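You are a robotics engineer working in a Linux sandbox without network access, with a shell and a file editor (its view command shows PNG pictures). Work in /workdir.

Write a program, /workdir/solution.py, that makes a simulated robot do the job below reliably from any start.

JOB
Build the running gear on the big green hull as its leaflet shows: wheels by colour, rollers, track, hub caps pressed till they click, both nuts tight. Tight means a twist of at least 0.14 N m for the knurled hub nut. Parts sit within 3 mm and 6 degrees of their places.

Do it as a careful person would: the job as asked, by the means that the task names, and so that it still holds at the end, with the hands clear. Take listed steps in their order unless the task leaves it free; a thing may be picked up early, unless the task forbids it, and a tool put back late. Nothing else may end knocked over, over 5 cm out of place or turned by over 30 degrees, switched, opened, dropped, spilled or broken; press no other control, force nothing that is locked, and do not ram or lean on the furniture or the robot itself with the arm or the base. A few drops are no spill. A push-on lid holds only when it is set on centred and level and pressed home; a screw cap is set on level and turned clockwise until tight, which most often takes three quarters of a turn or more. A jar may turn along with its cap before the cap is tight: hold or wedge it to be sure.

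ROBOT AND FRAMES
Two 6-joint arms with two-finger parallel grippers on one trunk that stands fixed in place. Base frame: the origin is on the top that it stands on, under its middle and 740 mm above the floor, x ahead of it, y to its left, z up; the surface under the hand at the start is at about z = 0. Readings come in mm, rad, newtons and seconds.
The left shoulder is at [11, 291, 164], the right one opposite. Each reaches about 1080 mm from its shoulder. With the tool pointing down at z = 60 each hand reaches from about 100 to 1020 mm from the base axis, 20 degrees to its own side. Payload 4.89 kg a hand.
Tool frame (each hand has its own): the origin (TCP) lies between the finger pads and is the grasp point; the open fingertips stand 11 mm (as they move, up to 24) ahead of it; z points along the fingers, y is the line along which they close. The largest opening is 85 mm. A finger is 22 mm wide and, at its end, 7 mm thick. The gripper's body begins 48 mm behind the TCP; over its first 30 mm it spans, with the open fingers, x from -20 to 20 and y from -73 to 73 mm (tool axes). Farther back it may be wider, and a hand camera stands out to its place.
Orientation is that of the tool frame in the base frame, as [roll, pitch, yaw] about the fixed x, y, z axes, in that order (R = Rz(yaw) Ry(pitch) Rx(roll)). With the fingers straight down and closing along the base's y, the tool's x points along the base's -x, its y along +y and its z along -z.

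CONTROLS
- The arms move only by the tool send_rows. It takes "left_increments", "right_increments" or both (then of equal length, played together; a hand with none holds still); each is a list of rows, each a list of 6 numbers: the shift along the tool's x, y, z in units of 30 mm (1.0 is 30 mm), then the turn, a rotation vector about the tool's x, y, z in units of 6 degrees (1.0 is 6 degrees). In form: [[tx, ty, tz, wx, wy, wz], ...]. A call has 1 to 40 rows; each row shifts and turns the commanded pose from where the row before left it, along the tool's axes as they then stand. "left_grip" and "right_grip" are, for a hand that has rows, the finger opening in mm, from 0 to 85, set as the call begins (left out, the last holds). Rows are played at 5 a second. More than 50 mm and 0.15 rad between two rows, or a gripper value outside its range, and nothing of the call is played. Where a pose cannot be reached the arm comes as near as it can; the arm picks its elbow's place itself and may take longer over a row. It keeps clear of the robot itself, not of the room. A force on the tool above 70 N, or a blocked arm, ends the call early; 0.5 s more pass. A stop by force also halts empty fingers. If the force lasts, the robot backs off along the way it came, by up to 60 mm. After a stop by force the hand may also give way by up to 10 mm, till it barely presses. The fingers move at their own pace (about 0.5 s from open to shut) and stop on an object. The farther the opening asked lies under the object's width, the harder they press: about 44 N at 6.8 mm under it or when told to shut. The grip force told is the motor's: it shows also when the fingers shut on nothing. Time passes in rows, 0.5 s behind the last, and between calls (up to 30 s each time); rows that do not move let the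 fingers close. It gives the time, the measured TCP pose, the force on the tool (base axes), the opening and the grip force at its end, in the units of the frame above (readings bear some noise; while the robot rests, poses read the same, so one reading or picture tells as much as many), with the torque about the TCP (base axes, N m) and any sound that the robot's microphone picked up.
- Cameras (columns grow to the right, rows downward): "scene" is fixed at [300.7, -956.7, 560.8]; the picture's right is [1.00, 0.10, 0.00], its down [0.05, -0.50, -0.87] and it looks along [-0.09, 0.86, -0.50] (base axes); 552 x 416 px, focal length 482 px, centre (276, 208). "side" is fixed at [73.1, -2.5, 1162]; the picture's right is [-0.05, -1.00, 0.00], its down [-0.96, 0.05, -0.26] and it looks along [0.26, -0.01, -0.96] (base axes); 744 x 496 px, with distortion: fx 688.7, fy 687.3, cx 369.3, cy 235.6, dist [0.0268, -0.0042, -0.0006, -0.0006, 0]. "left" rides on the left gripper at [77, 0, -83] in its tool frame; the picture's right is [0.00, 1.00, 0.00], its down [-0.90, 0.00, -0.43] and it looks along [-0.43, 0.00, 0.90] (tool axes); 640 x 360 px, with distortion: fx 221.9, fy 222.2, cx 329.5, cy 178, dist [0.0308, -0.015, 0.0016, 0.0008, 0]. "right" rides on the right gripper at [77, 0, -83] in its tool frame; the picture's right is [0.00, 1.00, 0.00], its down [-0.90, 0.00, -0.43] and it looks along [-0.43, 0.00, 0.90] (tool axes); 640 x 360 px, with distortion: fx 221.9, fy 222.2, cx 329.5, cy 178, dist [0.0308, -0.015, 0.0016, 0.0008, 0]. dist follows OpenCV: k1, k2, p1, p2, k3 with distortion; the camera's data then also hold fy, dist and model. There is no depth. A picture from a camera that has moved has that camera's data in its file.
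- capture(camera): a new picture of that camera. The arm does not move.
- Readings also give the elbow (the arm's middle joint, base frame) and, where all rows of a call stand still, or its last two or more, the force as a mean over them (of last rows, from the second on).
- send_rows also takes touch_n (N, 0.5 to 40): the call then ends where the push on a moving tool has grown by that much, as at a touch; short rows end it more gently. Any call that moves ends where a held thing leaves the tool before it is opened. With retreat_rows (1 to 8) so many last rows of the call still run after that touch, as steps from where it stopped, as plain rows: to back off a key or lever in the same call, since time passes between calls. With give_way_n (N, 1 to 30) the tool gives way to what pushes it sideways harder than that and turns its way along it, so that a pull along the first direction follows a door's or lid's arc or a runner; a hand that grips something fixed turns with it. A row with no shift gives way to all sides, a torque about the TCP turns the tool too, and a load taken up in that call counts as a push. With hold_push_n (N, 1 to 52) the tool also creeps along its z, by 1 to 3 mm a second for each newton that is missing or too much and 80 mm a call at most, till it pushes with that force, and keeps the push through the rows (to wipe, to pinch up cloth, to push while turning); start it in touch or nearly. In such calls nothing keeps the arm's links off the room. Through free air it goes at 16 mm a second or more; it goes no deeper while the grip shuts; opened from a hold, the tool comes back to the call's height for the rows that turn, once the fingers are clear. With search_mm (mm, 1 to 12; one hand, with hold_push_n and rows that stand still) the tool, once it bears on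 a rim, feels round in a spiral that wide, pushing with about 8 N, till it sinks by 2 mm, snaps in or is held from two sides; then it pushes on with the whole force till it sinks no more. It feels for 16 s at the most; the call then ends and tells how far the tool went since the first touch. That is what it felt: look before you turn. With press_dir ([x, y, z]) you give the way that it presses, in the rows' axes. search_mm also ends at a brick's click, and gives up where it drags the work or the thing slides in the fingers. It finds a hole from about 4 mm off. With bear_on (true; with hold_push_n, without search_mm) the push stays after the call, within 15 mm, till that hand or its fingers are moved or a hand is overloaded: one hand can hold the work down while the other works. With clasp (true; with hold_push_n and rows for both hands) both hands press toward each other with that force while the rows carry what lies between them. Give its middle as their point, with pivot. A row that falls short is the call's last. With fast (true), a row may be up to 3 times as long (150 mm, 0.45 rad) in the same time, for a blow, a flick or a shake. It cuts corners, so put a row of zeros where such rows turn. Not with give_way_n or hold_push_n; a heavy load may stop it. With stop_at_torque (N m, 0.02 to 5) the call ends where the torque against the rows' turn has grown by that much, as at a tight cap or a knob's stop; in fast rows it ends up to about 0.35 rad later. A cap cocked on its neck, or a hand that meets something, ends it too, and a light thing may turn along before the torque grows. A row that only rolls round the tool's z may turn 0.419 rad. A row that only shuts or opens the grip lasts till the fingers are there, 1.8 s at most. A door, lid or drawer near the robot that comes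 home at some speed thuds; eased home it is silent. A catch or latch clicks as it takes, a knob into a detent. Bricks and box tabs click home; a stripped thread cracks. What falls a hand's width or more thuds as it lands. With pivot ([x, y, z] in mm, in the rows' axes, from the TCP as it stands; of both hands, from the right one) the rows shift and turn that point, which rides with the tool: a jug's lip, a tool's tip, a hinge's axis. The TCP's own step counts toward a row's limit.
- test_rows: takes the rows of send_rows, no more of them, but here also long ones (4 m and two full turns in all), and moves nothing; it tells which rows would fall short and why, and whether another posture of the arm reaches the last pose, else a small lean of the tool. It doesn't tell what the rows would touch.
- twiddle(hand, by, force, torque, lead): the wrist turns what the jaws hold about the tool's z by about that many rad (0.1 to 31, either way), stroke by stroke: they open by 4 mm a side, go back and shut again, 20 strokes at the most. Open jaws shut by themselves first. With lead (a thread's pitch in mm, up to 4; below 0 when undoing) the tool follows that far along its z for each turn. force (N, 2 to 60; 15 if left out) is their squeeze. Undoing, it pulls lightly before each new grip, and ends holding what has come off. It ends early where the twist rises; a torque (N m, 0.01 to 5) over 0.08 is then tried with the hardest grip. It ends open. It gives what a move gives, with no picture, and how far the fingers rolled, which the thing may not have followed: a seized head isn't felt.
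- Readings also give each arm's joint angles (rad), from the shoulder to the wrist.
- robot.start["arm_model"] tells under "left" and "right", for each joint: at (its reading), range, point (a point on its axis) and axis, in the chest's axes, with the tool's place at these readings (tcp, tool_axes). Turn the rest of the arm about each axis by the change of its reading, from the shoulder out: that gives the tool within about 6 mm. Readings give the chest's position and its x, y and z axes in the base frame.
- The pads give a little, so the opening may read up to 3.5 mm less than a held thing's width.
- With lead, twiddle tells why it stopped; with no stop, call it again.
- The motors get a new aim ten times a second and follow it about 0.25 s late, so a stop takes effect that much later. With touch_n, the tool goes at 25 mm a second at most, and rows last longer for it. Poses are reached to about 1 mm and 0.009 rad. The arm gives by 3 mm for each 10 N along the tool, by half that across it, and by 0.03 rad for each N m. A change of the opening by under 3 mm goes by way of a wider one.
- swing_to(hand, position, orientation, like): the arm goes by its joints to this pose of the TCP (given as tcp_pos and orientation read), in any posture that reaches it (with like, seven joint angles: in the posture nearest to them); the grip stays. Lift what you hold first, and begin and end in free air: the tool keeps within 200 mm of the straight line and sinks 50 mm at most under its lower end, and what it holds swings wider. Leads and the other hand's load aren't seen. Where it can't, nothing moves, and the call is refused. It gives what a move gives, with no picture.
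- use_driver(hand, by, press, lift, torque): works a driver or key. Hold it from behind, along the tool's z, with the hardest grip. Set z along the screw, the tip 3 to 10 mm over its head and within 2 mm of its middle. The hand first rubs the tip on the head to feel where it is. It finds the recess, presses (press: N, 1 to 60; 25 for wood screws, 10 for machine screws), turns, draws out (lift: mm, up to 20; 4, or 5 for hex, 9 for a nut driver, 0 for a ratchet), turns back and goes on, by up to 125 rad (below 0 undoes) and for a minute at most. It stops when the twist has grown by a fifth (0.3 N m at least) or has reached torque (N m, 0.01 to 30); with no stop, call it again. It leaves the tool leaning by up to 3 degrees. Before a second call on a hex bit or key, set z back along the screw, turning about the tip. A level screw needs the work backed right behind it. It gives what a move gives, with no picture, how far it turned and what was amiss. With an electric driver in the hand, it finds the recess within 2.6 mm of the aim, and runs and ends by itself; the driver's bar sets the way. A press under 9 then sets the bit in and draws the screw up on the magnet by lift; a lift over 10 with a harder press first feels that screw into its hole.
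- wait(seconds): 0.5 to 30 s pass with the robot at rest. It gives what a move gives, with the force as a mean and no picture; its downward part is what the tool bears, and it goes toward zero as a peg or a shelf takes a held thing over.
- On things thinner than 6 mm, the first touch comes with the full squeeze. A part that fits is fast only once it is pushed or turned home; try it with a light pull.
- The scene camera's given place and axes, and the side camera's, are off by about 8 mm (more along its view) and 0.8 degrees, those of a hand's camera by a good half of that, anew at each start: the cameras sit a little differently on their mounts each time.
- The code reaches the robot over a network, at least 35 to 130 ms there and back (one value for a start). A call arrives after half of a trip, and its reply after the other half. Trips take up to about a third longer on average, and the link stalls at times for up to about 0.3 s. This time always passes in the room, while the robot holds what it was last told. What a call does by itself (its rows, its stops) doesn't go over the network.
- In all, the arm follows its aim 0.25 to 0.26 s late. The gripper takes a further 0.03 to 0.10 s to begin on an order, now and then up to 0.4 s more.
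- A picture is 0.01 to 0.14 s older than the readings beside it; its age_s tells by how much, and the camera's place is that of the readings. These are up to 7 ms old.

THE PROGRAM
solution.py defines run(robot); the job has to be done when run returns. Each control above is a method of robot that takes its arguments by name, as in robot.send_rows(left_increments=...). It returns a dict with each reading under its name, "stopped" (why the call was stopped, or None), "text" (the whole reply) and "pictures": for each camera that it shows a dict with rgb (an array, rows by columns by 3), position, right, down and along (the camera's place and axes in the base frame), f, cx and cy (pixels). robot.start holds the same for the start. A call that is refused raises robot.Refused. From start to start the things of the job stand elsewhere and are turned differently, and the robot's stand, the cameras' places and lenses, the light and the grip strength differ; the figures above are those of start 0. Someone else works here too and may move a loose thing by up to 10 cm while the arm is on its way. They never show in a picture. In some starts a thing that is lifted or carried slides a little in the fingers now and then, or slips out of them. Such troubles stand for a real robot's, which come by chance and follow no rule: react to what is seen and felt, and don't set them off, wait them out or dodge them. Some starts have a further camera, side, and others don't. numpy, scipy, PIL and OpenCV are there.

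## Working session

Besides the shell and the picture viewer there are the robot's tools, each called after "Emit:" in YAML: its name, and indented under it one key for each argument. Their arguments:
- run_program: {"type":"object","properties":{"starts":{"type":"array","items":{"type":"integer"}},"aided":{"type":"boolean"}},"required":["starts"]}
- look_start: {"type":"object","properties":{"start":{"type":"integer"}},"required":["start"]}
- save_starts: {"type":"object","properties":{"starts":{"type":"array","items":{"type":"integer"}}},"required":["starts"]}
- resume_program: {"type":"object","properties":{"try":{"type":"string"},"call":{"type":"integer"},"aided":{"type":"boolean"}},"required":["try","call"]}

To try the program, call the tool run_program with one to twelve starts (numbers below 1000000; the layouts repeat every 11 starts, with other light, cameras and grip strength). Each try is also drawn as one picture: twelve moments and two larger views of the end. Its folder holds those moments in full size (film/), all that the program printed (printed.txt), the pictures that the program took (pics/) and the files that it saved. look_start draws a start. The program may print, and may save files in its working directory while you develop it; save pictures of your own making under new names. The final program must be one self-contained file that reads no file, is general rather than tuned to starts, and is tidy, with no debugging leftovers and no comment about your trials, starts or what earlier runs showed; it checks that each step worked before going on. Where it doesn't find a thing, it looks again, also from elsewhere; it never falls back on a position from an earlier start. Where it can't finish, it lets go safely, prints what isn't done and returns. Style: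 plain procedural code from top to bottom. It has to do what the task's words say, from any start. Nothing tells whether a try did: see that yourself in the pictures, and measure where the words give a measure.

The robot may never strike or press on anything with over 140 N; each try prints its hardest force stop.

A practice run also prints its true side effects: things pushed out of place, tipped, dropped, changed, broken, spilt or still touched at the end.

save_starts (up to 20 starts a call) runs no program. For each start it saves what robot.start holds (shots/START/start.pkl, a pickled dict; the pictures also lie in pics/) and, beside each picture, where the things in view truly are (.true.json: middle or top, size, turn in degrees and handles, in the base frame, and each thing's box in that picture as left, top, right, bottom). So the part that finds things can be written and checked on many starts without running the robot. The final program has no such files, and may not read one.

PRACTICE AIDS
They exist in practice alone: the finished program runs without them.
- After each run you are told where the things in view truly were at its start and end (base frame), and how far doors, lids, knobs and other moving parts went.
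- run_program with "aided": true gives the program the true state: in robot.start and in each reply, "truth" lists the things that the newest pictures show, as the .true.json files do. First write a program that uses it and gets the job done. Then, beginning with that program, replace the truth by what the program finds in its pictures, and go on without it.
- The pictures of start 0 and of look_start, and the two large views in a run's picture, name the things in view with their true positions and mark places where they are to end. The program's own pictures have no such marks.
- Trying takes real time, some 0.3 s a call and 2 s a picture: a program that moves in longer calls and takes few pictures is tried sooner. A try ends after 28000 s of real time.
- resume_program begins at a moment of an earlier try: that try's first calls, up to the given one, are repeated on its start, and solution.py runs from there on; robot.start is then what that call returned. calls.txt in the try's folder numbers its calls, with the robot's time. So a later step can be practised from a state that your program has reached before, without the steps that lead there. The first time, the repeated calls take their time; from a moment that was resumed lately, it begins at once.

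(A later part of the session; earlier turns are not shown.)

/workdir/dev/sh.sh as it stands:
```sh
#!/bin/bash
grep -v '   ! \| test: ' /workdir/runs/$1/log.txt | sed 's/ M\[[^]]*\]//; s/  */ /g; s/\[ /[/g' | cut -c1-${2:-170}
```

Emit:
run_program:
  starts: [33,34,35,36,37,38,39,40,41,42,43,44]

```text
start 33: the program ran to its end; ended at 1258 s after 645 calls; force stops 0; side effects: none; picture: runs/017_start33/film.png
truly, at the start (base frame, mm): road wheel middle [337.0, 326.0, 10.0], turned -165.0 degrees; road wheel middle [140.0, 126.0, 10.0], turned -51.0 degrees; road wheel middle [432.0, 238.0, 10.0], turned 128.0 degrees; road wheel middle [507.0, 42.0, 10.0], turned 69.0 degrees; road wheel middle [318.0, 162.0, 10.0], turned -13.0 degrees; road wheel middle [165.0, 268.0, 10.0], turned 171.0 degrees; idler wheel middle [445.0, 160.0, 10.0], turned 135.0 degrees; toothed drive wheel middle [591.0, 237.0, 10.0], turned -69.0 degrees; return roller middle [480.0, -253.0, 10.0], turned -127.0 degrees; return roller middle [448.0, -438.0, 10.0], turned 99.0 degrees; return roller middle [433.0, -383.0, 10.0], turned 131.0 degrees; moulded track middle [226.0, -117.0, 9.0], turned -78.0 degrees; hub cap middle [182.0, -340.0, 6.0], turned -177.0 degrees; hub cap middle [231.0, -378.0, 6.0], turned -57.0 degrees; hub cap middle [270.0, -403.0, 6.0], turned -145.0 degrees; hub cap middle [312.0, -361.0, 6.0], turned -91.0 degrees
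truly, at the end (base frame, mm): road wheel middle [383.0, 12.0, 162.0], turned 14.0 degrees; road wheel middle [383.0, -193.0, 162.0], turned -102.0 degrees; road wheel middle [383.0, -90.0, 162.0], turned 79.0 degrees; road wheel middle [383.0, -142.0, 162.0], turned 50.0 degrees; road wheel middle [383.0, -39.0, 162.0], turned 36.0 degrees; road wheel middle [382.0, -244.0, 162.0], turned -130.0 degrees; idler wheel middle [405.0, 58.0, 162.0], turned 165.0 degrees; toothed drive wheel middle [405.0, -289.0, 162.0], turned -121.0 degrees; return roller middle [414.0, -218.0, 162.0], turned -108.0 degrees; return roller middle [414.0, -14.0, 162.0], turned 100.0 degrees; return roller middle [413.0, -116.0, 162.0], turned 113.0 degrees; moulded track middle [393.0, -116.0, 163.0], turned -90.0 degrees; hub cap middle [382.0, -192.0, 178.0], turned -177.0 degrees; hub cap middle [383.0, -141.0, 178.0], turned -37.0 degrees; hub cap middle [383.0, -90.0, 178.0], turned -125.0 degrees; hub cap middle [383.0, -39.0, 178.0], turned -71.0 degrees
The running gear is built.

start 34: the program ran to its end; ended at 1053 s after 544 calls; force stops 0; side effects: none; picture: runs/017_start34/film.png
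truly, at the start (base frame, mm): road wheel middle [174.0, -258.0, 10.0], turned -92.0 degrees; road wheel middle [149.0, -183.0, 10.0], turned 165.0 degrees; road wheel middle [290.0, -205.0, 10.0], turned -90.0 degrees; road wheel middle [417.0, -253.0, 10.0], turned -98.0 degrees; road wheel middle [353.0, -265.0, 10.0], turned -92.0 degrees; road wheel middle [151.0, -93.0, 10.0], turned 59.0 degrees; idler wheel middle [547.0, -252.0, 10.0], turned 2.0 degrees; toothed drive wheel middle [423.0, -100.0, 10.0], turned -159.0 degrees; return roller middle [304.0, -746.0, 10.0], turned -95.0 degrees; return roller middle [405.0, -804.0, 10.0], turned -21.0 degrees; return roller middle [362.0, -763.0, 10.0], turned -28.0 degrees; moulded track middle [240.0, -513.0, 9.0], turned -91.0 degrees; hub cap middle [155.0, -633.0, 6.0], turned -171.0 degrees; hub cap middle [96.0, -771.0, 6.0], turned -124.0 degrees; hub cap middle [151.0, -726.0, 6.0], turned 95.0 degrees; hub cap middle [279.0, -810.0, 6.0], turned 69.0 degrees
truly, at the end (base frame, mm): road wheel middle [383.0, -540.0, 162.0], turned -103.0 degrees; road wheel middle [382.0, -591.0, 162.0], turned 113.0 degrees; road wheel middle [383.0, -489.0, 162.0], turned -141.0 degrees; road wheel middle [383.0, -387.0, 162.0], turned -107.0 degrees; road wheel middle [383.0, -438.0, 162.0], turned 9.0 degrees; road wheel middle [382.0, -643.0, 162.0], turned 108.0 degrees; idler wheel middle [405.0, -341.0, 162.0], turned 63.0 degrees; toothed drive wheel middle [404.0, -688.0, 162.0], turned 180.0 degrees; return roller middle [414.0, -413.0, 162.0], turned -94.0 degrees; return roller middle [414.0, -617.0, 162.0], turned -22.0 degrees; return roller middle [414.0, -515.0, 162.0], turned 42.0 degrees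; moulded track middle [393.0, -515.0, 163.0], turned -90.0 degrees; hub cap middle [382.0, -643.0, 178.0], turned -141.0 degrees; hub cap middle [383.0, -591.0, 178.0], turned -104.0 degrees; hub cap middle [383.0, -540.0, 178.0], turned 116.0 degrees; hub cap middle [383.0, -489.0, 178.0], turned 89.0 degrees
The running gear is built.

start 35: the program ran to its end; ended at 1645 s after 960 calls; force stops 0; side effects: none; picture: runs/017_start35/film.png
truly, at the start (base frame, mm): road wheel middle [337.0, 353.0, 10.0], turned -117.0 degrees; road wheel middle [270.0, 194.0, 10.0], turned -112.0 degrees; road wheel middle [456.0, 357.0, 10.0], turned 38.0 degrees; road wheel middle [432.0, 208.0, 10.0], turned 54.0 degrees; road wheel middle [349.0, 215.0, 10.0], turned -85.0 degrees; road wheel middle [170.0, 207.0, 10.0], turned -77.0 degrees; idler wheel middle [621.0, 209.0, 10.0], turned 142.0 degrees; toothed drive wheel middle [612.0, 280.0, 10.0], turned -71.0 degrees; return roller middle [303.0, -274.0, 10.0], turned -170.0 degrees; return roller middle [495.0, -262.0, 10.0], turned 109.0 degrees; return roller middle [447.0, -414.0, 10.0], turned -164.0 degrees; moulded track middle [207.0, -57.0, 9.0], turned 67.0 degrees; hub cap middle [233.0, -282.0, 6.0], turned 139.0 degrees; hub cap middle [286.0, -365.0, 6.0], turned 23.0 degrees; hub cap middle [191.0, -411.0, 6.0], turned 162.0 degrees; hub cap middle [440.0, -373.0, 6.0], turned -65.0 degrees
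truly, at the end (base frame, mm): road wheel middle [384.0, 63.0, 162.0], turned -56.0 degrees; road wheel middle [383.0, 12.0, 162.0], turned -71.0 degrees; road wheel middle [383.0, -39.0, 162.0], turned -13.0 degrees; road wheel middle [383.0, -90.0, 162.0], turned 93.0 degrees; road wheel middle [383.0, -141.0, 162.0], turned -135.0 degrees; road wheel middle [382.0, -192.0, 162.0], turned -6.0 degrees; idler wheel middle [406.0, 108.0, 162.0], turned 171.0 degrees; toothed drive wheel middle [404.0, -238.0, 162.0], turned -17.0 degrees; return roller middle [414.0, -65.0, 162.0], turned -170.0 degrees; return roller middle [414.0, -166.0, 162.0], turned 169.0 degrees; return roller middle [414.0, 37.0, 162.0], turned -125.0 degrees; moulded track middle [394.0, -66.0, 163.0], turned -90.0 degrees; hub cap middle [383.0, -90.0, 178.0], turned 159.0 degrees; hub cap middle [383.0, -141.0, 178.0], turned 43.0 degrees; hub cap middle [382.0, -193.0, 178.0], turned 172.0 degrees; hub cap middle [383.0, 12.0, 178.0], turned -45.0 degrees
Stopped: the nut could not be fitted.
Not fitted: nut.

start 36: the program ran to its end; ended at 1272 s after 552 calls; force stops 0; side effects: none; picture: runs/017_start36/film.png
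truly, at the start (base frame, mm): road wheel middle [484.0, 120.0, 10.0], turned 138.0 degrees; road wheel middle [284.0, -18.0, 10.0], turned 129.0 degrees; road wheel middle [380.0, 125.0, 10.0], turned -103.0 degrees; road wheel middle [428.0, 48.0, 10.0], turned -12.0 degrees; road wheel middle [264.0, 84.0, 10.0], turned -108.0 degrees; road wheel middle [186.0, 133.0, 10.0], turned -162.0 degrees; idler wheel middle [562.0, 77.0, 10.0], turned -130.0 degrees; toothed drive wheel middle [488.0, 202.0, 10.0], turned -131.0 degrees; return roller middle [437.0, -462.0, 10.0], turned -74.0 degrees; return roller middle [385.0, -467.0, 10.0], turned -72.0 degrees; return roller middle [501.0, -597.0, 10.0], turned 71.0 degrees; moulded track middle [175.0, -201.0, 9.0], turned 84.0 degrees; hub cap middle [279.0, -450.0, 6.0], turned 27.0 degrees; hub cap middle [222.0, -431.0, 6.0], turned -14.0 degrees; hub cap middle [370.0, -548.0, 6.0], turned -149.0 degrees; hub cap middle [254.0, -314.0, 6.0], turned 72.0 degrees
truly, at the end (base frame, mm): road wheel middle [383.0, -88.0, 162.0], turned 156.0 degrees; road wheel middle [383.0, -139.0, 162.0], turned 178.0 degrees; road wheel middle [382.0, -344.0, 162.0], turned -53.0 degrees; road wheel middle [383.0, -242.0, 162.0], turned 8.0 degrees; road wheel middle [382.0, -293.0, 162.0], turned -158.0 degrees; road wheel middle [383.0, -190.0, 162.0], turned 150.0 degrees; idler wheel middle [405.0, -43.0, 162.0], turned -80.0 degrees; toothed drive wheel middle [404.0, -389.0, 162.0], turned -164.0 degrees; return roller middle [414.0, -216.0, 162.0], turned -135.0 degrees; return roller middle [413.0, -318.0, 162.0], turned -112.0 degrees; return roller middle [414.0, -114.0, 162.0], turned 68.0 degrees; moulded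 track middle [393.0, -215.0, 163.0], turned -90.0 degrees; hub cap middle [383.0, -241.0, 178.0], turned 47.0 degrees; hub cap middle [382.0, -292.0, 178.0], turned 6.0 degrees; hub cap middle [383.0, -139.0, 180.0], turned -129.0 degrees; hub cap middle [382.0, -344.0, 178.0], turned 91.0 degrees
The running gear is built.

start 37: the program ran to its end; ended at 1335 s after 696 calls; force stops 0; side effects: none; picture: runs/017_start37/film.png
truly, at the start (base frame, mm): road wheel middle [334.0, 166.0, 10.0], turned -85.0 degrees; road wheel middle [242.0, 67.0, 10.0], turned -119.0 degrees; road wheel middle [472.0, 131.0, 10.0], turned 86.0 degrees; road wheel middle [431.0, 56.0, 10.0], turned 9.0 degrees; road wheel middle [334.0, 47.0, 10.0], turned 140.0 degrees; road wheel middle [171.0, 117.0, 10.0], turned -90.0 degrees; idler wheel middle [636.0, 89.0, 10.0], turned -11.0 degrees; toothed drive wheel middle [575.0, 177.0, 10.0], turned 29.0 degrees; return roller middle [516.0, -379.0, 10.0], turned -88.0 degrees; return roller middle [390.0, -538.0, 10.0], turned -84.0 degrees; return roller middle [385.0, -491.0, 10.0], turned 8.0 degrees; moulded track middle [262.0, -200.0, 9.0], turned -98.0 degrees; hub cap middle [310.0, -501.0, 6.0], turned -112.0 degrees; hub cap middle [165.0, -390.0, 6.0], turned 151.0 degrees; hub cap middle [120.0, -534.0, 6.0], turned 63.0 degrees; hub cap middle [277.0, -458.0, 6.0], turned -124.0 degrees
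truly, at the end (base frame, mm): road wheel middle [383.0, -88.0, 162.0], turned -66.0 degrees; road wheel middle [383.0, -139.0, 162.0], turned -69.0 degrees; road wheel middle [383.0, -343.0, 162.0], turned 135.0 degrees; road wheel middle [383.0, -241.0, 162.0], turned 58.0 degrees; road wheel middle [383.0, -292.0, 162.0], turned 90.0 degrees; road wheel middle [383.0, -190.0, 162.0], turned -140.0 degrees; idler wheel middle [405.0, -42.0, 162.0], turned 37.0 degrees; toothed drive wheel middle [405.0, -389.0, 162.0], turned -63.0 degrees; return roller middle [414.0, -318.0, 162.0], turned -88.0 degrees; return roller middle [414.0, -114.0, 162.0], turned -65.0 degrees; return roller middle [414.0, -216.0, 162.0], turned 8.0 degrees; moulded track middle [394.0, -215.0, 163.0], turned -90.0 degrees; hub cap middle [383.0, -88.0, 178.0], turned -112.0 degrees; hub cap middle [383.0, -344.0, 178.0], turned -119.0 degrees; hub cap middle [383.0, -292.0, 178.0], turned 114.0 degrees; hub cap middle [383.0, -241.0, 178.0], turned -53.0 degrees
The running gear is built.

start 38: the program ran to its end; ended at 1132 s after 594 calls; force stops 0; side effects: none; picture: runs/017_start38/film.png
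truly, at the start (base frame, mm): road wheel middle [317.0, 239.0, 10.0], turned 42.0 degrees; road wheel middle [194.0, 151.0, 10.0], turned -58.0 degrees; road wheel middle [455.0, 290.0, 10.0], turned -102.0 degrees; road wheel middle [500.0, 142.0, 10.0], turned 178.0 degrees; road wheel middle [447.0, 204.0, 10.0], turned -104.0 degrees; road wheel middle [272.0, 159.0, 10.0], turned 66.0 degrees; idler wheel middle [648.0, 159.0, 10.0], turned 34.0 degrees; toothed drive wheel middle [545.0, 269.0, 10.0], turned 180.0 degrees; return roller middle [454.0, -383.0, 10.0], turned -157.0 degrees; return roller middle [503.0, -317.0, 10.0], turned -57.0 degrees; return roller middle [466.0, -434.0, 10.0], turned 31.0 degrees; moulded track middle [207.0, -88.0, 9.0], turned -110.0 degrees; hub cap middle [270.0, -343.0, 6.0], turned -155.0 degrees; hub cap middle [406.0, -444.0, 6.0], turned -128.0 degrees; hub cap middle [188.0, -376.0, 6.0], turned 62.0 degrees; hub cap middle [311.0, -352.0, 6.0], turned 60.0 degrees
truly, at the end (base frame, mm): road wheel middle [383.0, 12.0, 162.0], turned 142.0 degrees; road wheel middle [383.0, -193.0, 162.0], turned -97.0 degrees; road wheel middle [383.0, -90.0, 162.0], turned -151.0 degrees; road wheel middle [383.0, -141.0, 162.0], turned -123.0 degrees; road wheel middle [383.0, -39.0, 162.0], turned -54.0 degrees; road wheel middle [383.0, -244.0, 162.0], turned 117.0 degrees; idler wheel middle [405.0, 58.0, 162.0], turned 84.0 degrees; toothed drive wheel middle [405.0, -289.0, 162.0], turned 160.0 degrees; return roller middle [414.0, -116.0, 162.0], turned -156.0 degrees; return roller middle [414.0, -218.0, 162.0], turned -16.0 degrees; return roller middle [414.0, -14.0, 162.0], turned 64.0 degrees; moulded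 track middle [394.0, -116.0, 163.0], turned -90.0 degrees; hub cap middle [383.0, -141.0, 178.0], turned -135.0 degrees; hub cap middle [383.0, 12.0, 178.0], turned -129.0 degrees; hub cap middle [383.0, -193.0, 178.0], turned 62.0 degrees; hub cap middle [383.0, -90.0, 178.0], turned 80.0 degrees
The running gear is built.

start 39: the program ran to its end; ended at 1625 s after 896 calls; force stops 0; side effects: none; picture: runs/017_start39/film.png
truly, at the start (base frame, mm): road wheel middle [333.0, 226.0, 10.0], turned -97.0 degrees; road wheel middle [110.0, 72.0, 10.0], turned -10.0 degrees; road wheel middle [341.0, 329.0, 10.0], turned -83.0 degrees; road wheel middle [456.0, 179.0, 10.0], turned -7.0 degrees; road wheel middle [290.0, 159.0, 10.0], turned -81.0 degrees; road wheel middle [221.0, 218.0, 10.0], turned -112.0 degrees; idler wheel middle [594.0, 165.0, 10.0], turned -93.0 degrees; toothed drive wheel middle [451.0, 278.0, 10.0], turned 96.0 degrees; return roller middle [496.0, -319.0, 10.0], turned 0.0 degrees; return roller middle [442.0, -369.0, 10.0], turned -86.0 degrees; return roller middle [453.0, -478.0, 10.0], turned -36.0 degrees; moulded track middle [273.0, -90.0, 9.0], turned -90.0 degrees; hub cap middle [170.0, -256.0, 6.0], turned -2.0 degrees; hub cap middle [264.0, -332.0, 6.0], turned -174.0 degrees; hub cap middle [248.0, -397.0, 6.0], turned -172.0 degrees; hub cap middle [226.0, -313.0, 6.0], turned 41.0 degrees
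truly, at the end (base frame, mm): road wheel middle [384.0, 13.0, 162.0], turned -78.0 degrees; road wheel middle [383.0, -192.0, 162.0], turned -70.0 degrees; road wheel middle [383.0, -90.0, 162.0], turned 147.0 degrees; road wheel middle [383.0, -141.0, 162.0], turned 37.0 degrees; road wheel middle [383.0, -39.0, 162.0], turned -41.0 degrees; road wheel middle [383.0, -243.0, 162.0], turned -112.0 degrees; idler wheel middle [406.0, 58.0, 162.0], turned -11.0 degrees; toothed drive wheel middle [404.0, -289.0, 162.0], turned 75.0 degrees; return roller middle [414.0, -217.0, 162.0], turned -66.0 degrees; return roller middle [414.0, -116.0, 162.0], turned -155.0 degrees; return roller middle [414.0, -14.0, 162.0], turned -35.0 degrees; moulded track middle [394.0, -116.0, 163.0], turned -90.0 degrees; hub cap middle [383.0, -192.0, 178.0], turned -32.0 degrees; hub cap middle [383.0, -90.0, 178.0], turned -154.0 degrees; hub cap middle [383.0, -141.0, 178.0], turned -152.0 degrees; hub cap middle [382.0, -243.0, 178.0], turned 44.0 degrees
The running gear is built.

start 40: the program ran to its end; ended at 1202 s after 624 calls; force stops 0; side effects: none; picture: runs/017_start40/film.png
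truly, at the start (base frame, mm): road wheel middle [356.0, 316.0, 10.0], turned -175.0 degrees; road wheel middle [216.0, 155.0, 10.0], turned -74.0 degrees; road wheel middle [405.0, 230.0, 10.0], turned -87.0 degrees; road wheel middle [514.0, 49.0, 10.0], turned -175.0 degrees; road wheel middle [325.0, 177.0, 10.0], turned 105.0 degrees; road wheel middle [127.0, 210.0, 10.0], turned -127.0 degrees; idler wheel middle [490.0, 163.0, 10.0], turned -66.0 degrees; toothed drive wheel middle [589.0, 198.0, 10.0], turned -69.0 degrees; return roller middle [392.0, -356.0, 10.0], turned 33.0 degrees; return roller middle [378.0, -442.0, 10.0], turned -131.0 degrees; return roller middle [480.0, -424.0, 10.0], turned -62.0 degrees; moulded track middle [280.0, -114.0, 9.0], turned -92.0 degrees; hub cap middle [206.0, -292.0, 6.0], turned -64.0 degrees; hub cap middle [250.0, -437.0, 6.0], turned -126.0 degrees; hub cap middle [177.0, -434.0, 6.0], turned -167.0 degrees; hub cap middle [261.0, -369.0, 6.0], turned 63.0 degrees
truly, at the end (base frame, mm): road wheel middle [383.0, 13.0, 162.0], turned 176.0 degrees; road wheel middle [383.0, -38.0, 162.0], turned -25.0 degrees; road wheel middle [383.0, -89.0, 162.0], turned -137.0 degrees; road wheel middle [382.0, -140.0, 162.0], turned 104.0 degrees; road wheel middle [382.0, -192.0, 162.0], turned 135.0 degrees; road wheel middle [382.0, -243.0, 162.0], turned -39.0 degrees; idler wheel middle [405.0, 58.0, 162.0], turned -46.0 degrees; toothed drive wheel middle [404.0, -288.0, 162.0], turned -159.0 degrees; return roller middle [413.0, -217.0, 162.0], turned -39.0 degrees; return roller middle [414.0, -13.0, 162.0], turned -130.0 degrees; return roller middle [414.0, -115.0, 162.0], turned -82.0 degrees; moulded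 track middle [393.0, -115.0, 163.0], turned -90.0 degrees; hub cap middle [382.0, -192.0, 178.0], turned -83.0 degrees; hub cap middle [383.0, -89.0, 178.0], turned -147.0 degrees; hub cap middle [382.0, -243.0, 178.0], turned -57.0 degrees; hub cap middle [383.0, -140.0, 178.0], turned 49.0 degrees
The running gear is built.

start 41: the program ran to its end; ended at 1098 s after 565 calls; force stops 0; side effects: none; picture: runs/017_start41/film.png
truly, at the start (base frame, mm): road wheel middle [343.0, -170.0, 10.0], turned -99.0 degrees; road wheel middle [190.0, -289.0, 10.0], turned -76.0 degrees; road wheel middle [417.0, -146.0, 10.0], turned -115.0 degrees; road wheel middle [434.0, -225.0, 10.0], turned -102.0 degrees; road wheel middle [300.0, -233.0, 10.0], turned -87.0 degrees; road wheel middle [225.0, -163.0, 10.0], turned 20.0 degrees; idler wheel middle [561.0, -201.0, 10.0], turned -78.0 degrees; toothed drive wheel middle [485.0, -73.0, 10.0], turned 65.0 degrees; return roller middle [467.0, -809.0, 10.0], turned -56.0 degrees; return roller middle [285.0, -774.0, 10.0], turned 167.0 degrees; return roller middle [491.0, -873.0, 10.0], turned 27.0 degrees; moulded track middle [273.0, -477.0, 9.0], turned -91.0 degrees; hub cap middle [126.0, -779.0, 6.0], turned 50.0 degrees; hub cap middle [195.0, -847.0, 6.0], turned 156.0 degrees; hub cap middle [265.0, -857.0, 6.0], turned -122.0 degrees; hub cap middle [283.0, -736.0, 6.0], turned 140.0 degrees
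truly, at the end (base frame, mm): road wheel middle [384.0, -387.0, 162.0], turned -80.0 degrees; road wheel middle [383.0, -591.0, 162.0], turned -157.0 degrees; road wheel middle [384.0, -489.0, 162.0], turned -156.0 degrees; road wheel middle [383.0, -540.0, 162.0], turned -53.0 degrees; road wheel middle [384.0, -438.0, 162.0], turned -58.0 degrees; road wheel middle [383.0, -642.0, 162.0], turned 71.0 degrees; idler wheel middle [407.0, -341.0, 162.0], turned -59.0 degrees; toothed drive wheel middle [404.0, -688.0, 162.0], turned 84.0 degrees; return roller middle [415.0, -514.0, 162.0], turned -57.0 degrees; return roller middle [415.0, -413.0, 162.0], turned -133.0 degrees; return roller middle [414.0, -616.0, 162.0], turned 25.0 degrees; moulded track middle [395.0, -515.0, 163.0], turned -91.0 degrees; hub cap middle [383.0, -591.0, 178.0], turned 70.0 degrees; hub cap middle [383.0, -540.0, 178.0], turned 176.0 degrees; hub cap middle [383.0, -642.0, 178.0], turned -102.0 degrees; hub cap middle [384.0, -438.0, 180.0], turned 160.0 degrees
The running gear is built.

start 42: the program ran to its end; ended at 1449 s after 690 calls; force stops 0; side effects: none; picture: runs/017_start42/film.png
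truly, at the start (base frame, mm): road wheel middle [336.0, -140.0, 10.0], turned 16.0 degrees; road wheel middle [268.0, -223.0, 10.0], turned -109.0 degrees; road wheel middle [470.0, -93.0, 10.0], turned 40.0 degrees; road wheel middle [504.0, -232.0, 10.0], turned -105.0 degrees; road wheel middle [353.0, -252.0, 10.0], turned -1.0 degrees; toothed drive wheel middle [573.0, -176.0, 10.0], turned -74.0 degrees; return roller middle [295.0, -740.0, 10.0], turned 135.0 degrees; return roller middle [396.0, -790.0, 10.0], turned -100.0 degrees; return roller middle [448.0, -864.0, 10.0], turned 138.0 degrees; moulded track middle [231.0, -496.0, 9.0], turned -94.0 degrees; hub cap middle [148.0, -715.0, 6.0], turned 65.0 degrees; hub cap middle [238.0, -813.0, 6.0], turned -54.0 degrees; hub cap middle [105.0, -843.0, 6.0], turned 95.0 degrees; hub cap middle [314.0, -624.0, 6.0], turned 41.0 degrees; hub cap middle [323.0, -804.0, 6.0], turned 165.0 degrees; hub cap middle [349.0, -893.0, 6.0], turned -103.0 degrees
truly, at the end (base frame, mm): road wheel middle [383.0, -387.0, 162.0], turned 66.0 degrees; road wheel middle [383.0, -592.0, 162.0], turned -160.0 degrees; road wheel middle [383.0, -643.0, 162.0], turned 88.0 degrees; road wheel middle [383.0, -541.0, 162.0], turned -59.0 degrees; road wheel middle [383.0, -438.0, 162.0], turned 49.0 degrees; road wheel middle [383.0, -490.0, 162.0], turned -7.0 degrees; idler wheel middle [405.0, -342.0, 162.0], turned 8.0 degrees; toothed drive wheel middle [404.0, -689.0, 162.0], turned -95.0 degrees; return roller middle [414.0, -413.0, 162.0], turned 135.0 degrees; return roller middle [414.0, -617.0, 162.0], turned -95.0 degrees; return roller middle [413.0, -515.0, 162.0], turned 139.0 degrees; moulded track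 middle [393.0, -516.0, 163.0], turned -90.0 degrees; hub cap middle [383.0, -489.0, 178.0], turned 85.0 degrees; hub cap middle [383.0, -438.0, 178.0], turned -34.0 degrees; hub cap middle [383.0, -592.0, 178.0], turned 116.0 degrees; hub cap middle [382.0, -643.0, 178.0], turned 60.0 degrees
The running gear is built.

start 43: the program ran to its end; ended at 1049 s after 570 calls; force stops 0; side effects: none; picture: runs/017_start43/film.png
truly, at the start (base frame, mm): road wheel middle [340.0, 254.0, 10.0], turned -104.0 degrees; road wheel middle [64.0, 99.0, 10.0], turned -136.0 degrees; road wheel middle [329.0, 338.0, 10.0], turned -105.0 degrees; road wheel middle [400.0, 164.0, 10.0], turned -77.0 degrees; road wheel middle [227.0, 147.0, 10.0], turned -94.0 degrees; road wheel middle [137.0, 162.0, 10.0], turned -31.0 degrees; idler wheel middle [532.0, 153.0, 10.0], turned -79.0 degrees; toothed drive wheel middle [577.0, 224.0, 10.0], turned 53.0 degrees; return roller middle [510.0, -287.0, 10.0], turned -83.0 degrees; return roller middle [435.0, -429.0, 10.0], turned -87.0 degrees; return roller middle [479.0, -374.0, 10.0], turned 7.0 degrees; moulded track middle [191.0, -191.0, 9.0], turned -98.0 degrees; hub cap middle [294.0, -171.0, 6.0], turned -176.0 degrees; hub cap middle [312.0, -337.0, 6.0], turned 58.0 degrees; hub cap middle [275.0, -415.0, 6.0], turned -108.0 degrees; hub cap middle [318.0, -243.0, 6.0], turned 126.0 degrees
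truly, at the end (base frame, mm): road wheel middle [383.0, 12.0, 162.0], turned -94.0 degrees; road wheel middle [383.0, -192.0, 162.0], turned -66.0 degrees; road wheel middle [383.0, -243.0, 162.0], turned 104.0 degrees; road wheel middle [383.0, -141.0, 162.0], turned -27.0 degrees; road wheel middle [383.0, -39.0, 162.0], turned -44.0 degrees; road wheel middle [383.0, -90.0, 162.0], turned -81.0 degrees; idler wheel middle [404.0, 58.0, 162.0], turned -40.0 degrees; toothed drive wheel middle [405.0, -289.0, 162.0], turned 3.0 degrees; return roller middle [414.0, -217.0, 162.0], turned -163.0 degrees; return roller middle [414.0, -14.0, 162.0], turned -86.0 degrees; return roller middle [414.0, -116.0, 162.0], turned 7.0 degrees; moulded track middle [394.0, -117.0, 163.0], turned -90.0 degrees; hub cap middle [383.0, -90.0, 178.0], turned -155.0 degrees; hub cap middle [383.0, -39.0, 178.0], turned 78.0 degrees; hub cap middle [383.0, -141.0, 178.0], turned -88.0 degrees; hub cap middle [383.0, -244.0, 178.0], turned 146.0 degrees
The running gear is built.

start 44: the program ran to its end; ended at 1187 s after 619 calls; force stops 0; side effects: none; picture: runs/017_start44/film.png
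truly, at the start (base frame, mm): road wheel middle [337.0, 326.0, 10.0], turned -165.0 degrees; road wheel middle [140.0, 126.0, 10.0], turned -51.0 degrees; road wheel middle [432.0, 238.0, 10.0], turned 128.0 degrees; road wheel middle [507.0, 42.0, 10.0], turned 69.0 degrees; road wheel middle [318.0, 162.0, 10.0], turned -13.0 degrees; road wheel middle [165.0, 268.0, 10.0], turned 171.0 degrees; idler wheel middle [445.0, 160.0, 10.0], turned 135.0 degrees; toothed drive wheel middle [591.0, 237.0, 10.0], turned -69.0 degrees; return roller middle [480.0, -253.0, 10.0], turned -127.0 degrees; return roller middle [448.0, -438.0, 10.0], turned 99.0 degrees; return roller middle [433.0, -383.0, 10.0], turned 131.0 degrees; moulded track middle [226.0, -117.0, 9.0], turned -78.0 degrees; hub cap middle [182.0, -340.0, 6.0], turned -177.0 degrees; hub cap middle [231.0, -378.0, 6.0], turned -57.0 degrees; hub cap middle [270.0, -403.0, 6.0], turned -145.0 degrees; hub cap middle [312.0, -361.0, 6.0], turned -91.0 degrees
truly, at the end (base frame, mm): road wheel middle [383.0, 12.0, 162.0], turned 12.0 degrees; road wheel middle [383.0, -193.0, 162.0], turned -100.0 degrees; road wheel middle [383.0, -90.0, 162.0], turned 78.0 degrees; road wheel middle [383.0, -141.0, 162.0], turned 120.0 degrees; road wheel middle [383.0, -39.0, 162.0], turned 38.0 degrees; road wheel middle [383.0, -244.0, 162.0], turned -114.0 degrees; idler wheel middle [405.0, 58.0, 162.0], turned 156.0 degrees; toothed drive wheel middle [405.0, -289.0, 162.0], turned -129.0 degrees; return roller middle [414.0, -218.0, 162.0], turned 160.0 degrees; return roller middle [414.0, -14.0, 162.0], turned 99.0 degrees; return roller middle [414.0, -116.0, 162.0], turned 151.0 degrees; moulded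 track middle [395.0, -116.0, 163.0], turned -90.0 degrees; hub cap middle [383.0, -192.0, 178.0], turned -177.0 degrees; hub cap middle [383.0, -141.0, 178.0], turned -36.0 degrees; hub cap middle [383.0, -90.0, 178.0], turned -125.0 degrees; hub cap middle [383.0, -39.0, 178.0], turned -74.0 degrees
The running gear is built.
```

```bash
cd /workdir; for s in 36 41; do dev/sh.sh 017_start$s 150 | grep -E " cap (over|touch|push|done|search)|>>>" | grep -E "^c[0-9]+ t[0-9]+ 1[234] |>>>"; done; for s in {33..44}; do echo "$s: $(dev/sh.sh 017_start$s 150 | grep '>>> T' | sed 's/>>> Trying again: //' | sort | uniq -c | tr '\n' ';' | tr -s ' ')"; done
```

```text
c351 t498 12 cap over F[-0.1, -0.2, -0.1] g16.0 dhull=[-0. 0.3 -0.2] share=0.68 dheld=[-0.5 0. 0.2 0. 0. 0. ] met=0.86 
c357 t507 12 cap touch F[-0.1, 0.7, 2.2] g16.0 foot=173.25 
c359 t510 12 cap push F[-5.0, -3.7, 17.3] g16.0 force=18 foot=169.05 
c359 t510 12 cap done F[-5.0, -3.7, 17.3] g16.0 miss=[-0. -0.2 -3.2 0. 0.1 -0.1] 
c374 t534 13 cap over F[0.4, 0.2, -0.2] g16.0 dhull=[0.3 0.1 0.1] share=0.64 dheld=[-0.9 -0.2 0.2 -0. 0. -0. ] met=1.00 
c380 t544 13 cap touch F[-1.3, -1.1, 0.1] g16.0 foot=173.38 
c382 t547 13 cap push F[-4.7, -2.4, 18.3] g16.0 force=18 foot=168.98 
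c382 t547 13 cap done F[-4.7, -2.4, 18.3] g16.0 miss=[0.3 0.4 -3.3 0.2 -0.2 -0. ] 
c397 t571 14 cap over F[0.3, 0.3, 0.2] g16.3 dhull=[-0.3 0.1 -0. ] share=0.65 dheld=[-0.7 -0.1 0. 0. 0. -0. ] met=0.92 
c403 t580 14 cap touch F[-0.6, 0.8, 1.1] g16.3 foot=173.49 
c405 t583 14 cap push F[-2.6, -0.7, 12.1] g16.3 force=18 foot=169.29 snap
c405 t583 14 cap done F[-2.6, -0.7, 12.1] g16.3 miss=[0.4 0.1 -3. -0. -0.1 -0.5] snap
>>> Trying again: the nut slipped out of the fingers.
>>> The running gear is built.
>>> Trying again: the fingers did not close on the tan wheel.
c363 t525 12 cap over F[-0.1, -0.3, -0.3] g15.9 dhull=[0.2 0.2 -0.1] share=0.65 dheld=[-0.5 0. 0.2 -0. 0. 0. ] met=0.91 
c369 t535 12 cap touch F[1.0, 0.1, 0.5] g15.9 foot=173.41 
c371 t538 12 cap push F[-5.2, 2.6, 18.1] g15.9 force=18 foot=172.31 snap
c371 t538 12 cap done F[-5.2, 2.6, 18.1] g15.9 miss=[-0.1 0.2 0. 0.3 0.2 -0.4] snap
c389 t565 13 cap over F[-0.5, -1.1, 0.1] g15.8 dhull=[-0.2 0.3 0.1] share=0.64 dheld=[-0.3 -0. 0.1 -0. 0. -0. ] met=0.95 
c391 t569 13 cap touch F[0.0, 1.7, -0.3] g15.8 foot=175.84 
c393 t572 13 cap push F[-6.3, 7.8, 19.7] g15.8 force=18 foot=170.94 snap
c393 t572 13 cap done F[-6.3, 7.8, 19.7] g15.8 miss=[0.9 -0.3 -1.4 -0.1 -0.1 0.1] snap
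c411 t600 14 cap over F[-0.6, -0.4, -0.1] g15.9 dhull=[-0. 0.1 -0. ] share=0.65 dheld=[-0.8 0.1 0.1 0. 0. 0. ] met=0.91 
c413 t604 14 cap touch F[-0.5, -0.6, 1.0] g15.9 foot=177.78 
c415 t607 14 cap push F[-4.1, -1.2, 18.3] g15.9 force=18 foot=172.08 snap
c415 t607 14 cap done F[-4.1, -1.2, 18.3] g15.9 miss=[0.4 0.4 -0.2 -0. 0. -0.1] snap
>>> The running gear is built.
33:  1 >>> The running gear is built.; 1 the fingers did not close on the nut.;
34:  1 >>> The running gear is built.;
35:  6 the nut did not go on.; 2 the nut slipped out of the fingers.; 1 the tan wheel slipped out of the fingers.;
36:  1 >>> The running gear is built.; 1 the nut slipped out of the fingers.;
37:  1 >>> The running gear is built.; 1 the cap did not go on.; 1 the idler slipped out of the fingers.;
38:  1 >>> The running gear is built.; 1 the cap slipped out of the fingers.; 1 the track slipped out of the fingers.;
39:  1 >>> The running gear is built.; 4 the nut did not go on.;
40:  1 >>> The running gear is built.; 1 the fingers did not close on the green wheel.;
41:  1 >>> The running gear is built.; 1 the fingers did not close on the tan wheel.;
42:  1 >>> The running gear is built.; 1 the fingers did not close on the dark wheel.; 1 the nut did not go on.; 2 the nut slipped out of the fingers.;
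43:  1 >>> The running gear is built.;
44:  1 >>> The running gear is built.;
```

```bash
cd /workdir && wc -l dev/p*.py && cat dev/p1_head.py
```

```text
   84 dev/p1_head.py
  238 dev/p2_geo.py
  455 dev/p3_vis.py
  166 dev/p4_move.py
  665 dev/p5_job.py
 1608 total
"""Builds the running gear on the big green hull in the order of its leaflet.

Lengths are in mm and angles in degrees.  A pose is [x, y, z, yaw, pitch, roll] of the TCP in the base frame, with
all angles zero when the fingers point down.  The hull's frame lies on the table under the middle of its row of road
axles, with y toward the idler.
"""
import cv2
import numpy as np
from scipy.optimize import least_squares
from scipy.spatial.transform import Rotation

# The kit.  Each shape is a stack of cylinders: (radius, bottom, top).
SHAPES = {'wheel': [(20.3, 0, 1.2), (17.2, 1.2, 17.5)], 'roller': [(8, 0, 19)], 'cap': [(8, 0, 10.5)],
          'nut': [(12, 0, 10)]}
# The rims that a camera sees of each shape: (radius, height, side); side 1 is the far half, -1 the near one, 0 both.
RIMS = {'wheel': [(20.3, .4, 0), (15.9, 18.5, 1), (3.3, 20, 0)], 'roller': [(8, 0, -1), (7.3, 19, 1), (5.5, 20, 0)],
        'cap': [(8, 0, -1), (8, 9.8, 1)], 'nut': [(11.9, 0, -1), (11.8, 9.8, 1), (3.6, 10, 0)],
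        'axle': [(9.2, 148.5, -1), (9.1, 152, 1), (2.2, 179.7, 0)], 'pin': [(5, 148.5, -1), (5, 152, 1), (2.2, 165, 0)]}
SHAPE_OF = {'dark wheel': 'wheel', 'green wheel': 'wheel', 'tan wheel': 'wheel', 'idler': 'wheel',
            'drive wheel': 'wheel', 'roller': 'roller', 'cap': 'cap', 'nut': 'nut', 'track': 'track'}
WIDTH = {'wheel': 34.4, 'roller': 16, 'cap': 16, 'nut': 24, 'track': 66}
FINGERTIP_HEIGHT = {'wheel': 6, 'roller': 6, 'cap': 2.5, 'nut': 2.5, 'track': 5}
ROAD_AXLES = [(0, 51.2 * k) for k in (2.5, 1.5, .5, -.5, -1.5, -2.5)]
END_AXLES = [(22, 173.5), (22, -173.5)]
ROLLER_PINS = [(31, 102), (31, 0), (31, -102)]
TRACK_MIDDLE = (11, 0)
TRACK_INSIDE, TRACK_OUTSIDE, TRACK_HEIGHT = 18.7, 20.5, 16.7
HULL_OUTLINE = np.array([[48.9, 185.8], [24, 187], [0, 177], [-5, 158], [-5, -150], [3, -172], [23, -187],
                         [48.9, -189.7]])
HULL_TOP, COLLAR_TOP, WHEEL_TOP, AXLE_TOP, PIN_TOP = 147, 152, 172, 180, 165

# The leaflet's steps: (part, place on the hull, height of the part's foot when it is home).
STEPS = ([(kind, axle, COLLAR_TOP) for kind, axle in zip(['dark wheel', 'green wheel', 'tan wheel'] * 2, ROAD_AXLES)]
         + [('idler', END_AXLES[0], COLLAR_TOP), ('drive wheel', END_AXLES[1], COLLAR_TOP)]
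         + [('roller', pin, COLLAR_TOP) for pin in ROLLER_PINS]
         + [('track', TRACK_MIDDLE, COLLAR_TOP + 1.5)]
         + [('cap', axle, WHEEL_TOP + .3) for axle in ROAD_AXLES]
         + [('nut', axle, WHEEL_TOP + .3) for axle in END_AXLES])

# Solid blocks round the hull, in its frame: x, y and z ranges, and the backward lean (x per z).
HULL_BLOCKS = np.array([[-8, 49, -190, 187, 0, 150, 0], [-38, 80, -212, 212, 0, 7, 0], [-33, 49, -204, 204, 0, 30, 0],
                        [49, 62, -140, 140, 0, 65, 0]], float)
BENCH_BLOCKS = np.array([
    [151, 362, -224, 224, 96, 108, 0], [155, 362, 199, 211, 0, 100, 0], [155, 362, -211, -199, 0, 100, 0],
    [84.5, 362, -210, 210, 112, 392, .58], [148, 362, 467, 900, 0, 310, .58], [-43, 110, 488, 900, 0, 8, 0],
    [-35, 102, 500, 880, 0, 75, 0], [-145, -90, 410, 900, 0, 45, 0], [-95, 362, -1400, -558, 0, 163, 0],
    [362, 900, -1400, 1400, 0, 2000, 0], [-900, 900, 1035, 1400, 0, 2000, 0]], float)
TABLE = np.array([[-430, -415], [358, 1035]], float)

# The robot.
ARM_FOOT = {'right': np.array([60., -420]), 'left': np.array([60., 420])}
OTHER = {'right': 'left', 'left': 'right'}
MIRROR = {'right': 1, 'left': -1}
CAMERA_POST = np.array([[-90, 70, -45, 45, 0, 110, 0], [-250, 30, -25, 25, 0, 1200, 0]], float)
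DOWN = np.diag([-1., 1, -1])
CAMERA_PLACE = np.array([77., 0, -83])
CAMERA_AXES = Rotation.from_matrix([[0, -.9028, -.43], [1, 0, 0], [0, -.43, .9028]]).as_matrix()
STILL = [[0.] * 6]

# Where the camera looks from, counted from the hull.
CALIBRATION_POSES = [(30, 60, 270, -75, 0, 0), (40, 0, 280, -35, -10, 0), (40, 0, 270, 0, 0, 25), (70, 0, 330, 0, -25, 0),
                     (40, 0, 270, 0, 0, -25), (40, 0, 280, 35, -10, 0), (30, -60, 270, 75, 0, 0),
                     (60, -135, 220, 0, 10, 0), (60, 0, 220, 0, 10, 0), (60, 135, 220, 0, 10, 0)]
TABLE_POSES = [(30, 250, 330, 0, -20, 0), (30, 320, 300, 0, 10, 0), (-100, 300, 300, 0, 10, 0), (-60, 0, 300, 0, 20, 0),
               (60, -300, 300, 0, 10, 0), (100, -280, 300, 0, -10, 0)]
MORE_TABLE_POSES = [(110, -120, 260, 90, 0, 0), (110, 120, 260, -90, 0, 0), (-150, -150, 220, 60, 20, 0),
                    (-150, 150, 220, 0, 20, 0), (100, 350, 220, 60, -10, 0), (150, -320, 220, 0, -10, 0)]

# Ways to grip, the easiest first: hand, pitches, opening beyond the part's width, room that is enough.
GRASP_STYLES = [('right', [0], 18, 8), ('right', range(-20, 31, 10), 14, 7), ('left', [0], 18, 8),
                ('right', range(-30, 51, 10), 11, 6)]
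HOVER = 60
FRONT_LANE = -90
RELEASE = 8
SLIDE = 10
NUT_YAW = 130
NUT_STARTED = 177.5
NUT_TORQUE = .19


class Trouble(Exception):
    """A step did not go as it should."""
```

```bash
cd /workdir && cat dev/p4_move.py
```

```text
# ---------------------------------------------------------------- moving

def act(job, control, **arguments):
    """Calls a control of the robot and keeps what it reads and hears."""
    try:
        job['now'] = getattr(job['robot'], control)(**arguments)
    except job['robot'].Refused as refusal:
        raise Trouble('the robot refused a move (%s)' % refusal)
    job['heard'] += str(job['now'].get('heard') or '')
    return job['now']


def pose_now(job):
    return read_pose(job['now'], job['hand'])


def gap_now(job):
    return min(job['now'][job['hand'] + '_finger_gap'], 85)


def raised(pose, height):
    return pose + [0, 0, height, 0, 0, 0]


def poses_along(hand, corners, stride):
    """Poses from corner to corner; the long legs swing round the arm's foot."""
    poses = [corners[0]]
    for a, b in zip(corners, corners[1:]):
        ends = [complex(*(corner[:2] - ARM_FOOT[hand])) for corner in (a, b)]
        radius, angle, long = np.abs(ends), np.angle(ends), np.linalg.norm(b[:2] - a[:2]) > 200
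        across = np.hypot(np.ptp(radius), radius.max() * np.ptp(angle)) if long else np.linalg.norm(b[:2] - a[:2])
        count = max(np.hypot(across, b[2] - a[2]) / stride, abs(b[3:] - a[3:]).sum() / min(7.5, stride / 2), 1)
        count = int(np.ceil(count)) + 1
        leg = np.linspace(a, b, count)
        if long:
            arc = np.linspace(*radius, count) * np.exp(1j * np.linspace(*angle, count))
            leg[:, :2] = ARM_FOOT[hand] + np.c_[arc.real, arc.imag]
        poses += list(leg[1:])
    return np.array(poses)


def rows_along(poses):
    axes = tool_axes(poses)
    shifts = np.einsum('kji,kj->ki', axes[:-1], np.diff(poses[:, :3], axis=0)) / 30
    turns = Rotation.from_matrix(axes[:-1].transpose(0, 2, 1) @ axes[1:]).as_rotvec(degrees=True) / 6
    return np.c_[shifts, turns].tolist()


def play(job, rows, grip=None, **options):
    """Plays the rows on the working hand.  Returns why they were stopped, or None."""
    if grip is not None:
        options[job['hand'] + '_grip'] = float(np.clip(grip, 0, 85))
    for first in range(0, len(rows), 40):
        if act(job, 'send_rows', **{job['hand'] + '_increments': rows[first:first + 40]}, **options)['stopped']:
            break
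    if job['held'] and gap_now(job) < WIDTH[SHAPE_OF[job['held']['kind']]] - 6:
        kind, job['held'] = job['held']['kind'], None
        raise Trouble('the %s slipped out of the fingers' % kind)
    return job['now']['stopped']


def glide(job, goal, stride=30, grip=None, **options):
    """Moves straight to a pose near by.  Returns why it was stopped, or None."""
    return play(job, rows_along(poses_along(job['hand'], [pose_now(job), goal], stride)) + STILL, grip, **options)


def settle(job, goal, tolerance):
    """Corrects the last millimetres that the arm stands off a pose."""
    for _ in range(4):
        miss = abs(pose_now(job) - goal)
        if np.linalg.norm(miss[:2]) < tolerance and miss[2] < 1.2 and miss[3:].max() < .25:
            break
        play(job, rows_along(poses_along(job['hand'], [pose_now(job), goal], 30)) + STILL * 2)


def set_grip(job, gap):
    play(job, STILL * 2, gap)


def ways(start, goal, via):
    """The corners of ways from start to goal: those by the corners asked for, then the simplest first."""
    if via:
        yield [start, *via, goal]
        yield [start, raised(start, max(0, via[0][2] - start[2])), *via, goal]
    yield [start, goal]
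    for height in (120, 230, 280, 340, 420, 500):
        up, over = (raised(pose, max(0, height - pose[2])) for pose in (start, goal))
        yield [start, up, over, goal]
        yield [start, up, np.r_[over[:3], up[3:]], over, goal]
        yield [start, up, np.r_[up[:3], over[3:]], over, goal]
    for shift in all_of([0, 25, -25, 50], [-90, 90, -180, 180, 0], [0], [0], [0], [0]):
        low = [pose + shift * (pose[2] < 200) for pose in (start, goal)]
        up, over = (raised(pose, max(0, 250 - pose[2])) for pose in low)
        yield [start, low[0], up, over, low[1], goal]
    chance = np.random.default_rng(0)
    for _ in range(60):
        height = chance.uniform(240, 520)
        up, over = (raised(pose, max(0, height - pose[2]) * chance.integers(2)) for pose in (start, goal))
        middle = np.r_[(start[:2] + goal[:2]) / 2 + chance.normal(0, 120, 2), height,
                       start[3] + (goal[3] - start[3]) * chance.uniform(), 0, 0]
        yield [start, up, middle, over, goal]


def route(job, goal, gap, via):
    """The poses of a free way to the goal, or None."""
    hand, start, best = job['hand'], pose_now(job), (20 if job['held'] else 8, None)
    for corners in ways(start, goal, via):
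        poses = poses_along(hand, corners, 16)
        room = clearance(job, hand, poses, gap, held=job['held'])
        if room[-1] < 1:
            return None
        wanted = np.minimum(25, np.minimum(*(min(room[k], 20) + .12 * np.linalg.norm(poses[:, :3] - poses[k, :3], axis=1)
                                             for k in (0, -1))))
        lack = (wanted - room).max() + 99 * (room.min() < min(room[0], 3) - 2)
        if lack < best[0]:
            poses = poses_along(hand, corners, 40 if lack < 8 else 16)
            if in_reach(job, poses):
                best = (lack, poses)
        if best[0] < 2:
            break
    return best[1]


def in_reach(job, poses):
    """Whether the robot itself finds that it can follow these poses."""
    picks = np.unique(np.linspace(0, len(poses) - 1, min(len(poses), 41)).round().astype(int))
    try:
        reply = job['robot'].test_rows(**{job['hand'] + '_increments': rows_along(poses[picks])})
    except job['robot'].Refused:
        return False
    return 'every row is in reach' in reply['text']


def travel(job, goal, grip=None, via=()):
    """Takes the working hand to a pose by a free way.  Returns False where there is none."""
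    for _ in range(3):
        poses = route(job, goal, gap_now(job) if grip is None else grip, via)
        if poses is None:
            return False
        stopped = play(job, rows_along(poses) + STILL, grip)
        if stopped:
            raise Trouble('the arm was stopped on its way: %s' % stopped)
        if 3 < abs(pose_now(job) - goal).max() < 12:
            glide(job, goal)
        if abs(pose_now(job) - goal).max() < 12:
            return True
        via = ()
    return False


def look(job):
    """A view from the working hand's camera."""
    hand = job['hand']
    picture = job['robot'].capture(camera=hand)['pictures'][hand]
    view = make_view(picture, job['now'], hand, job['mounts'].get(hand, np.zeros(6)))
    if job['held']:
        view['arms'].append(placed(view['pose'][None], load_balls(job['held']) + [0, 0, 0, 5])[0])
    return mounted(view, view['mount'])


def park(job, hand):
    job['hand'], rest = hand, rest_pose(job, hand)
    if abs(pose_now(job) - rest).max() > 30 and not travel(job, rest):
        raise Trouble('the %s arm finds no way out of the work' % hand)
```

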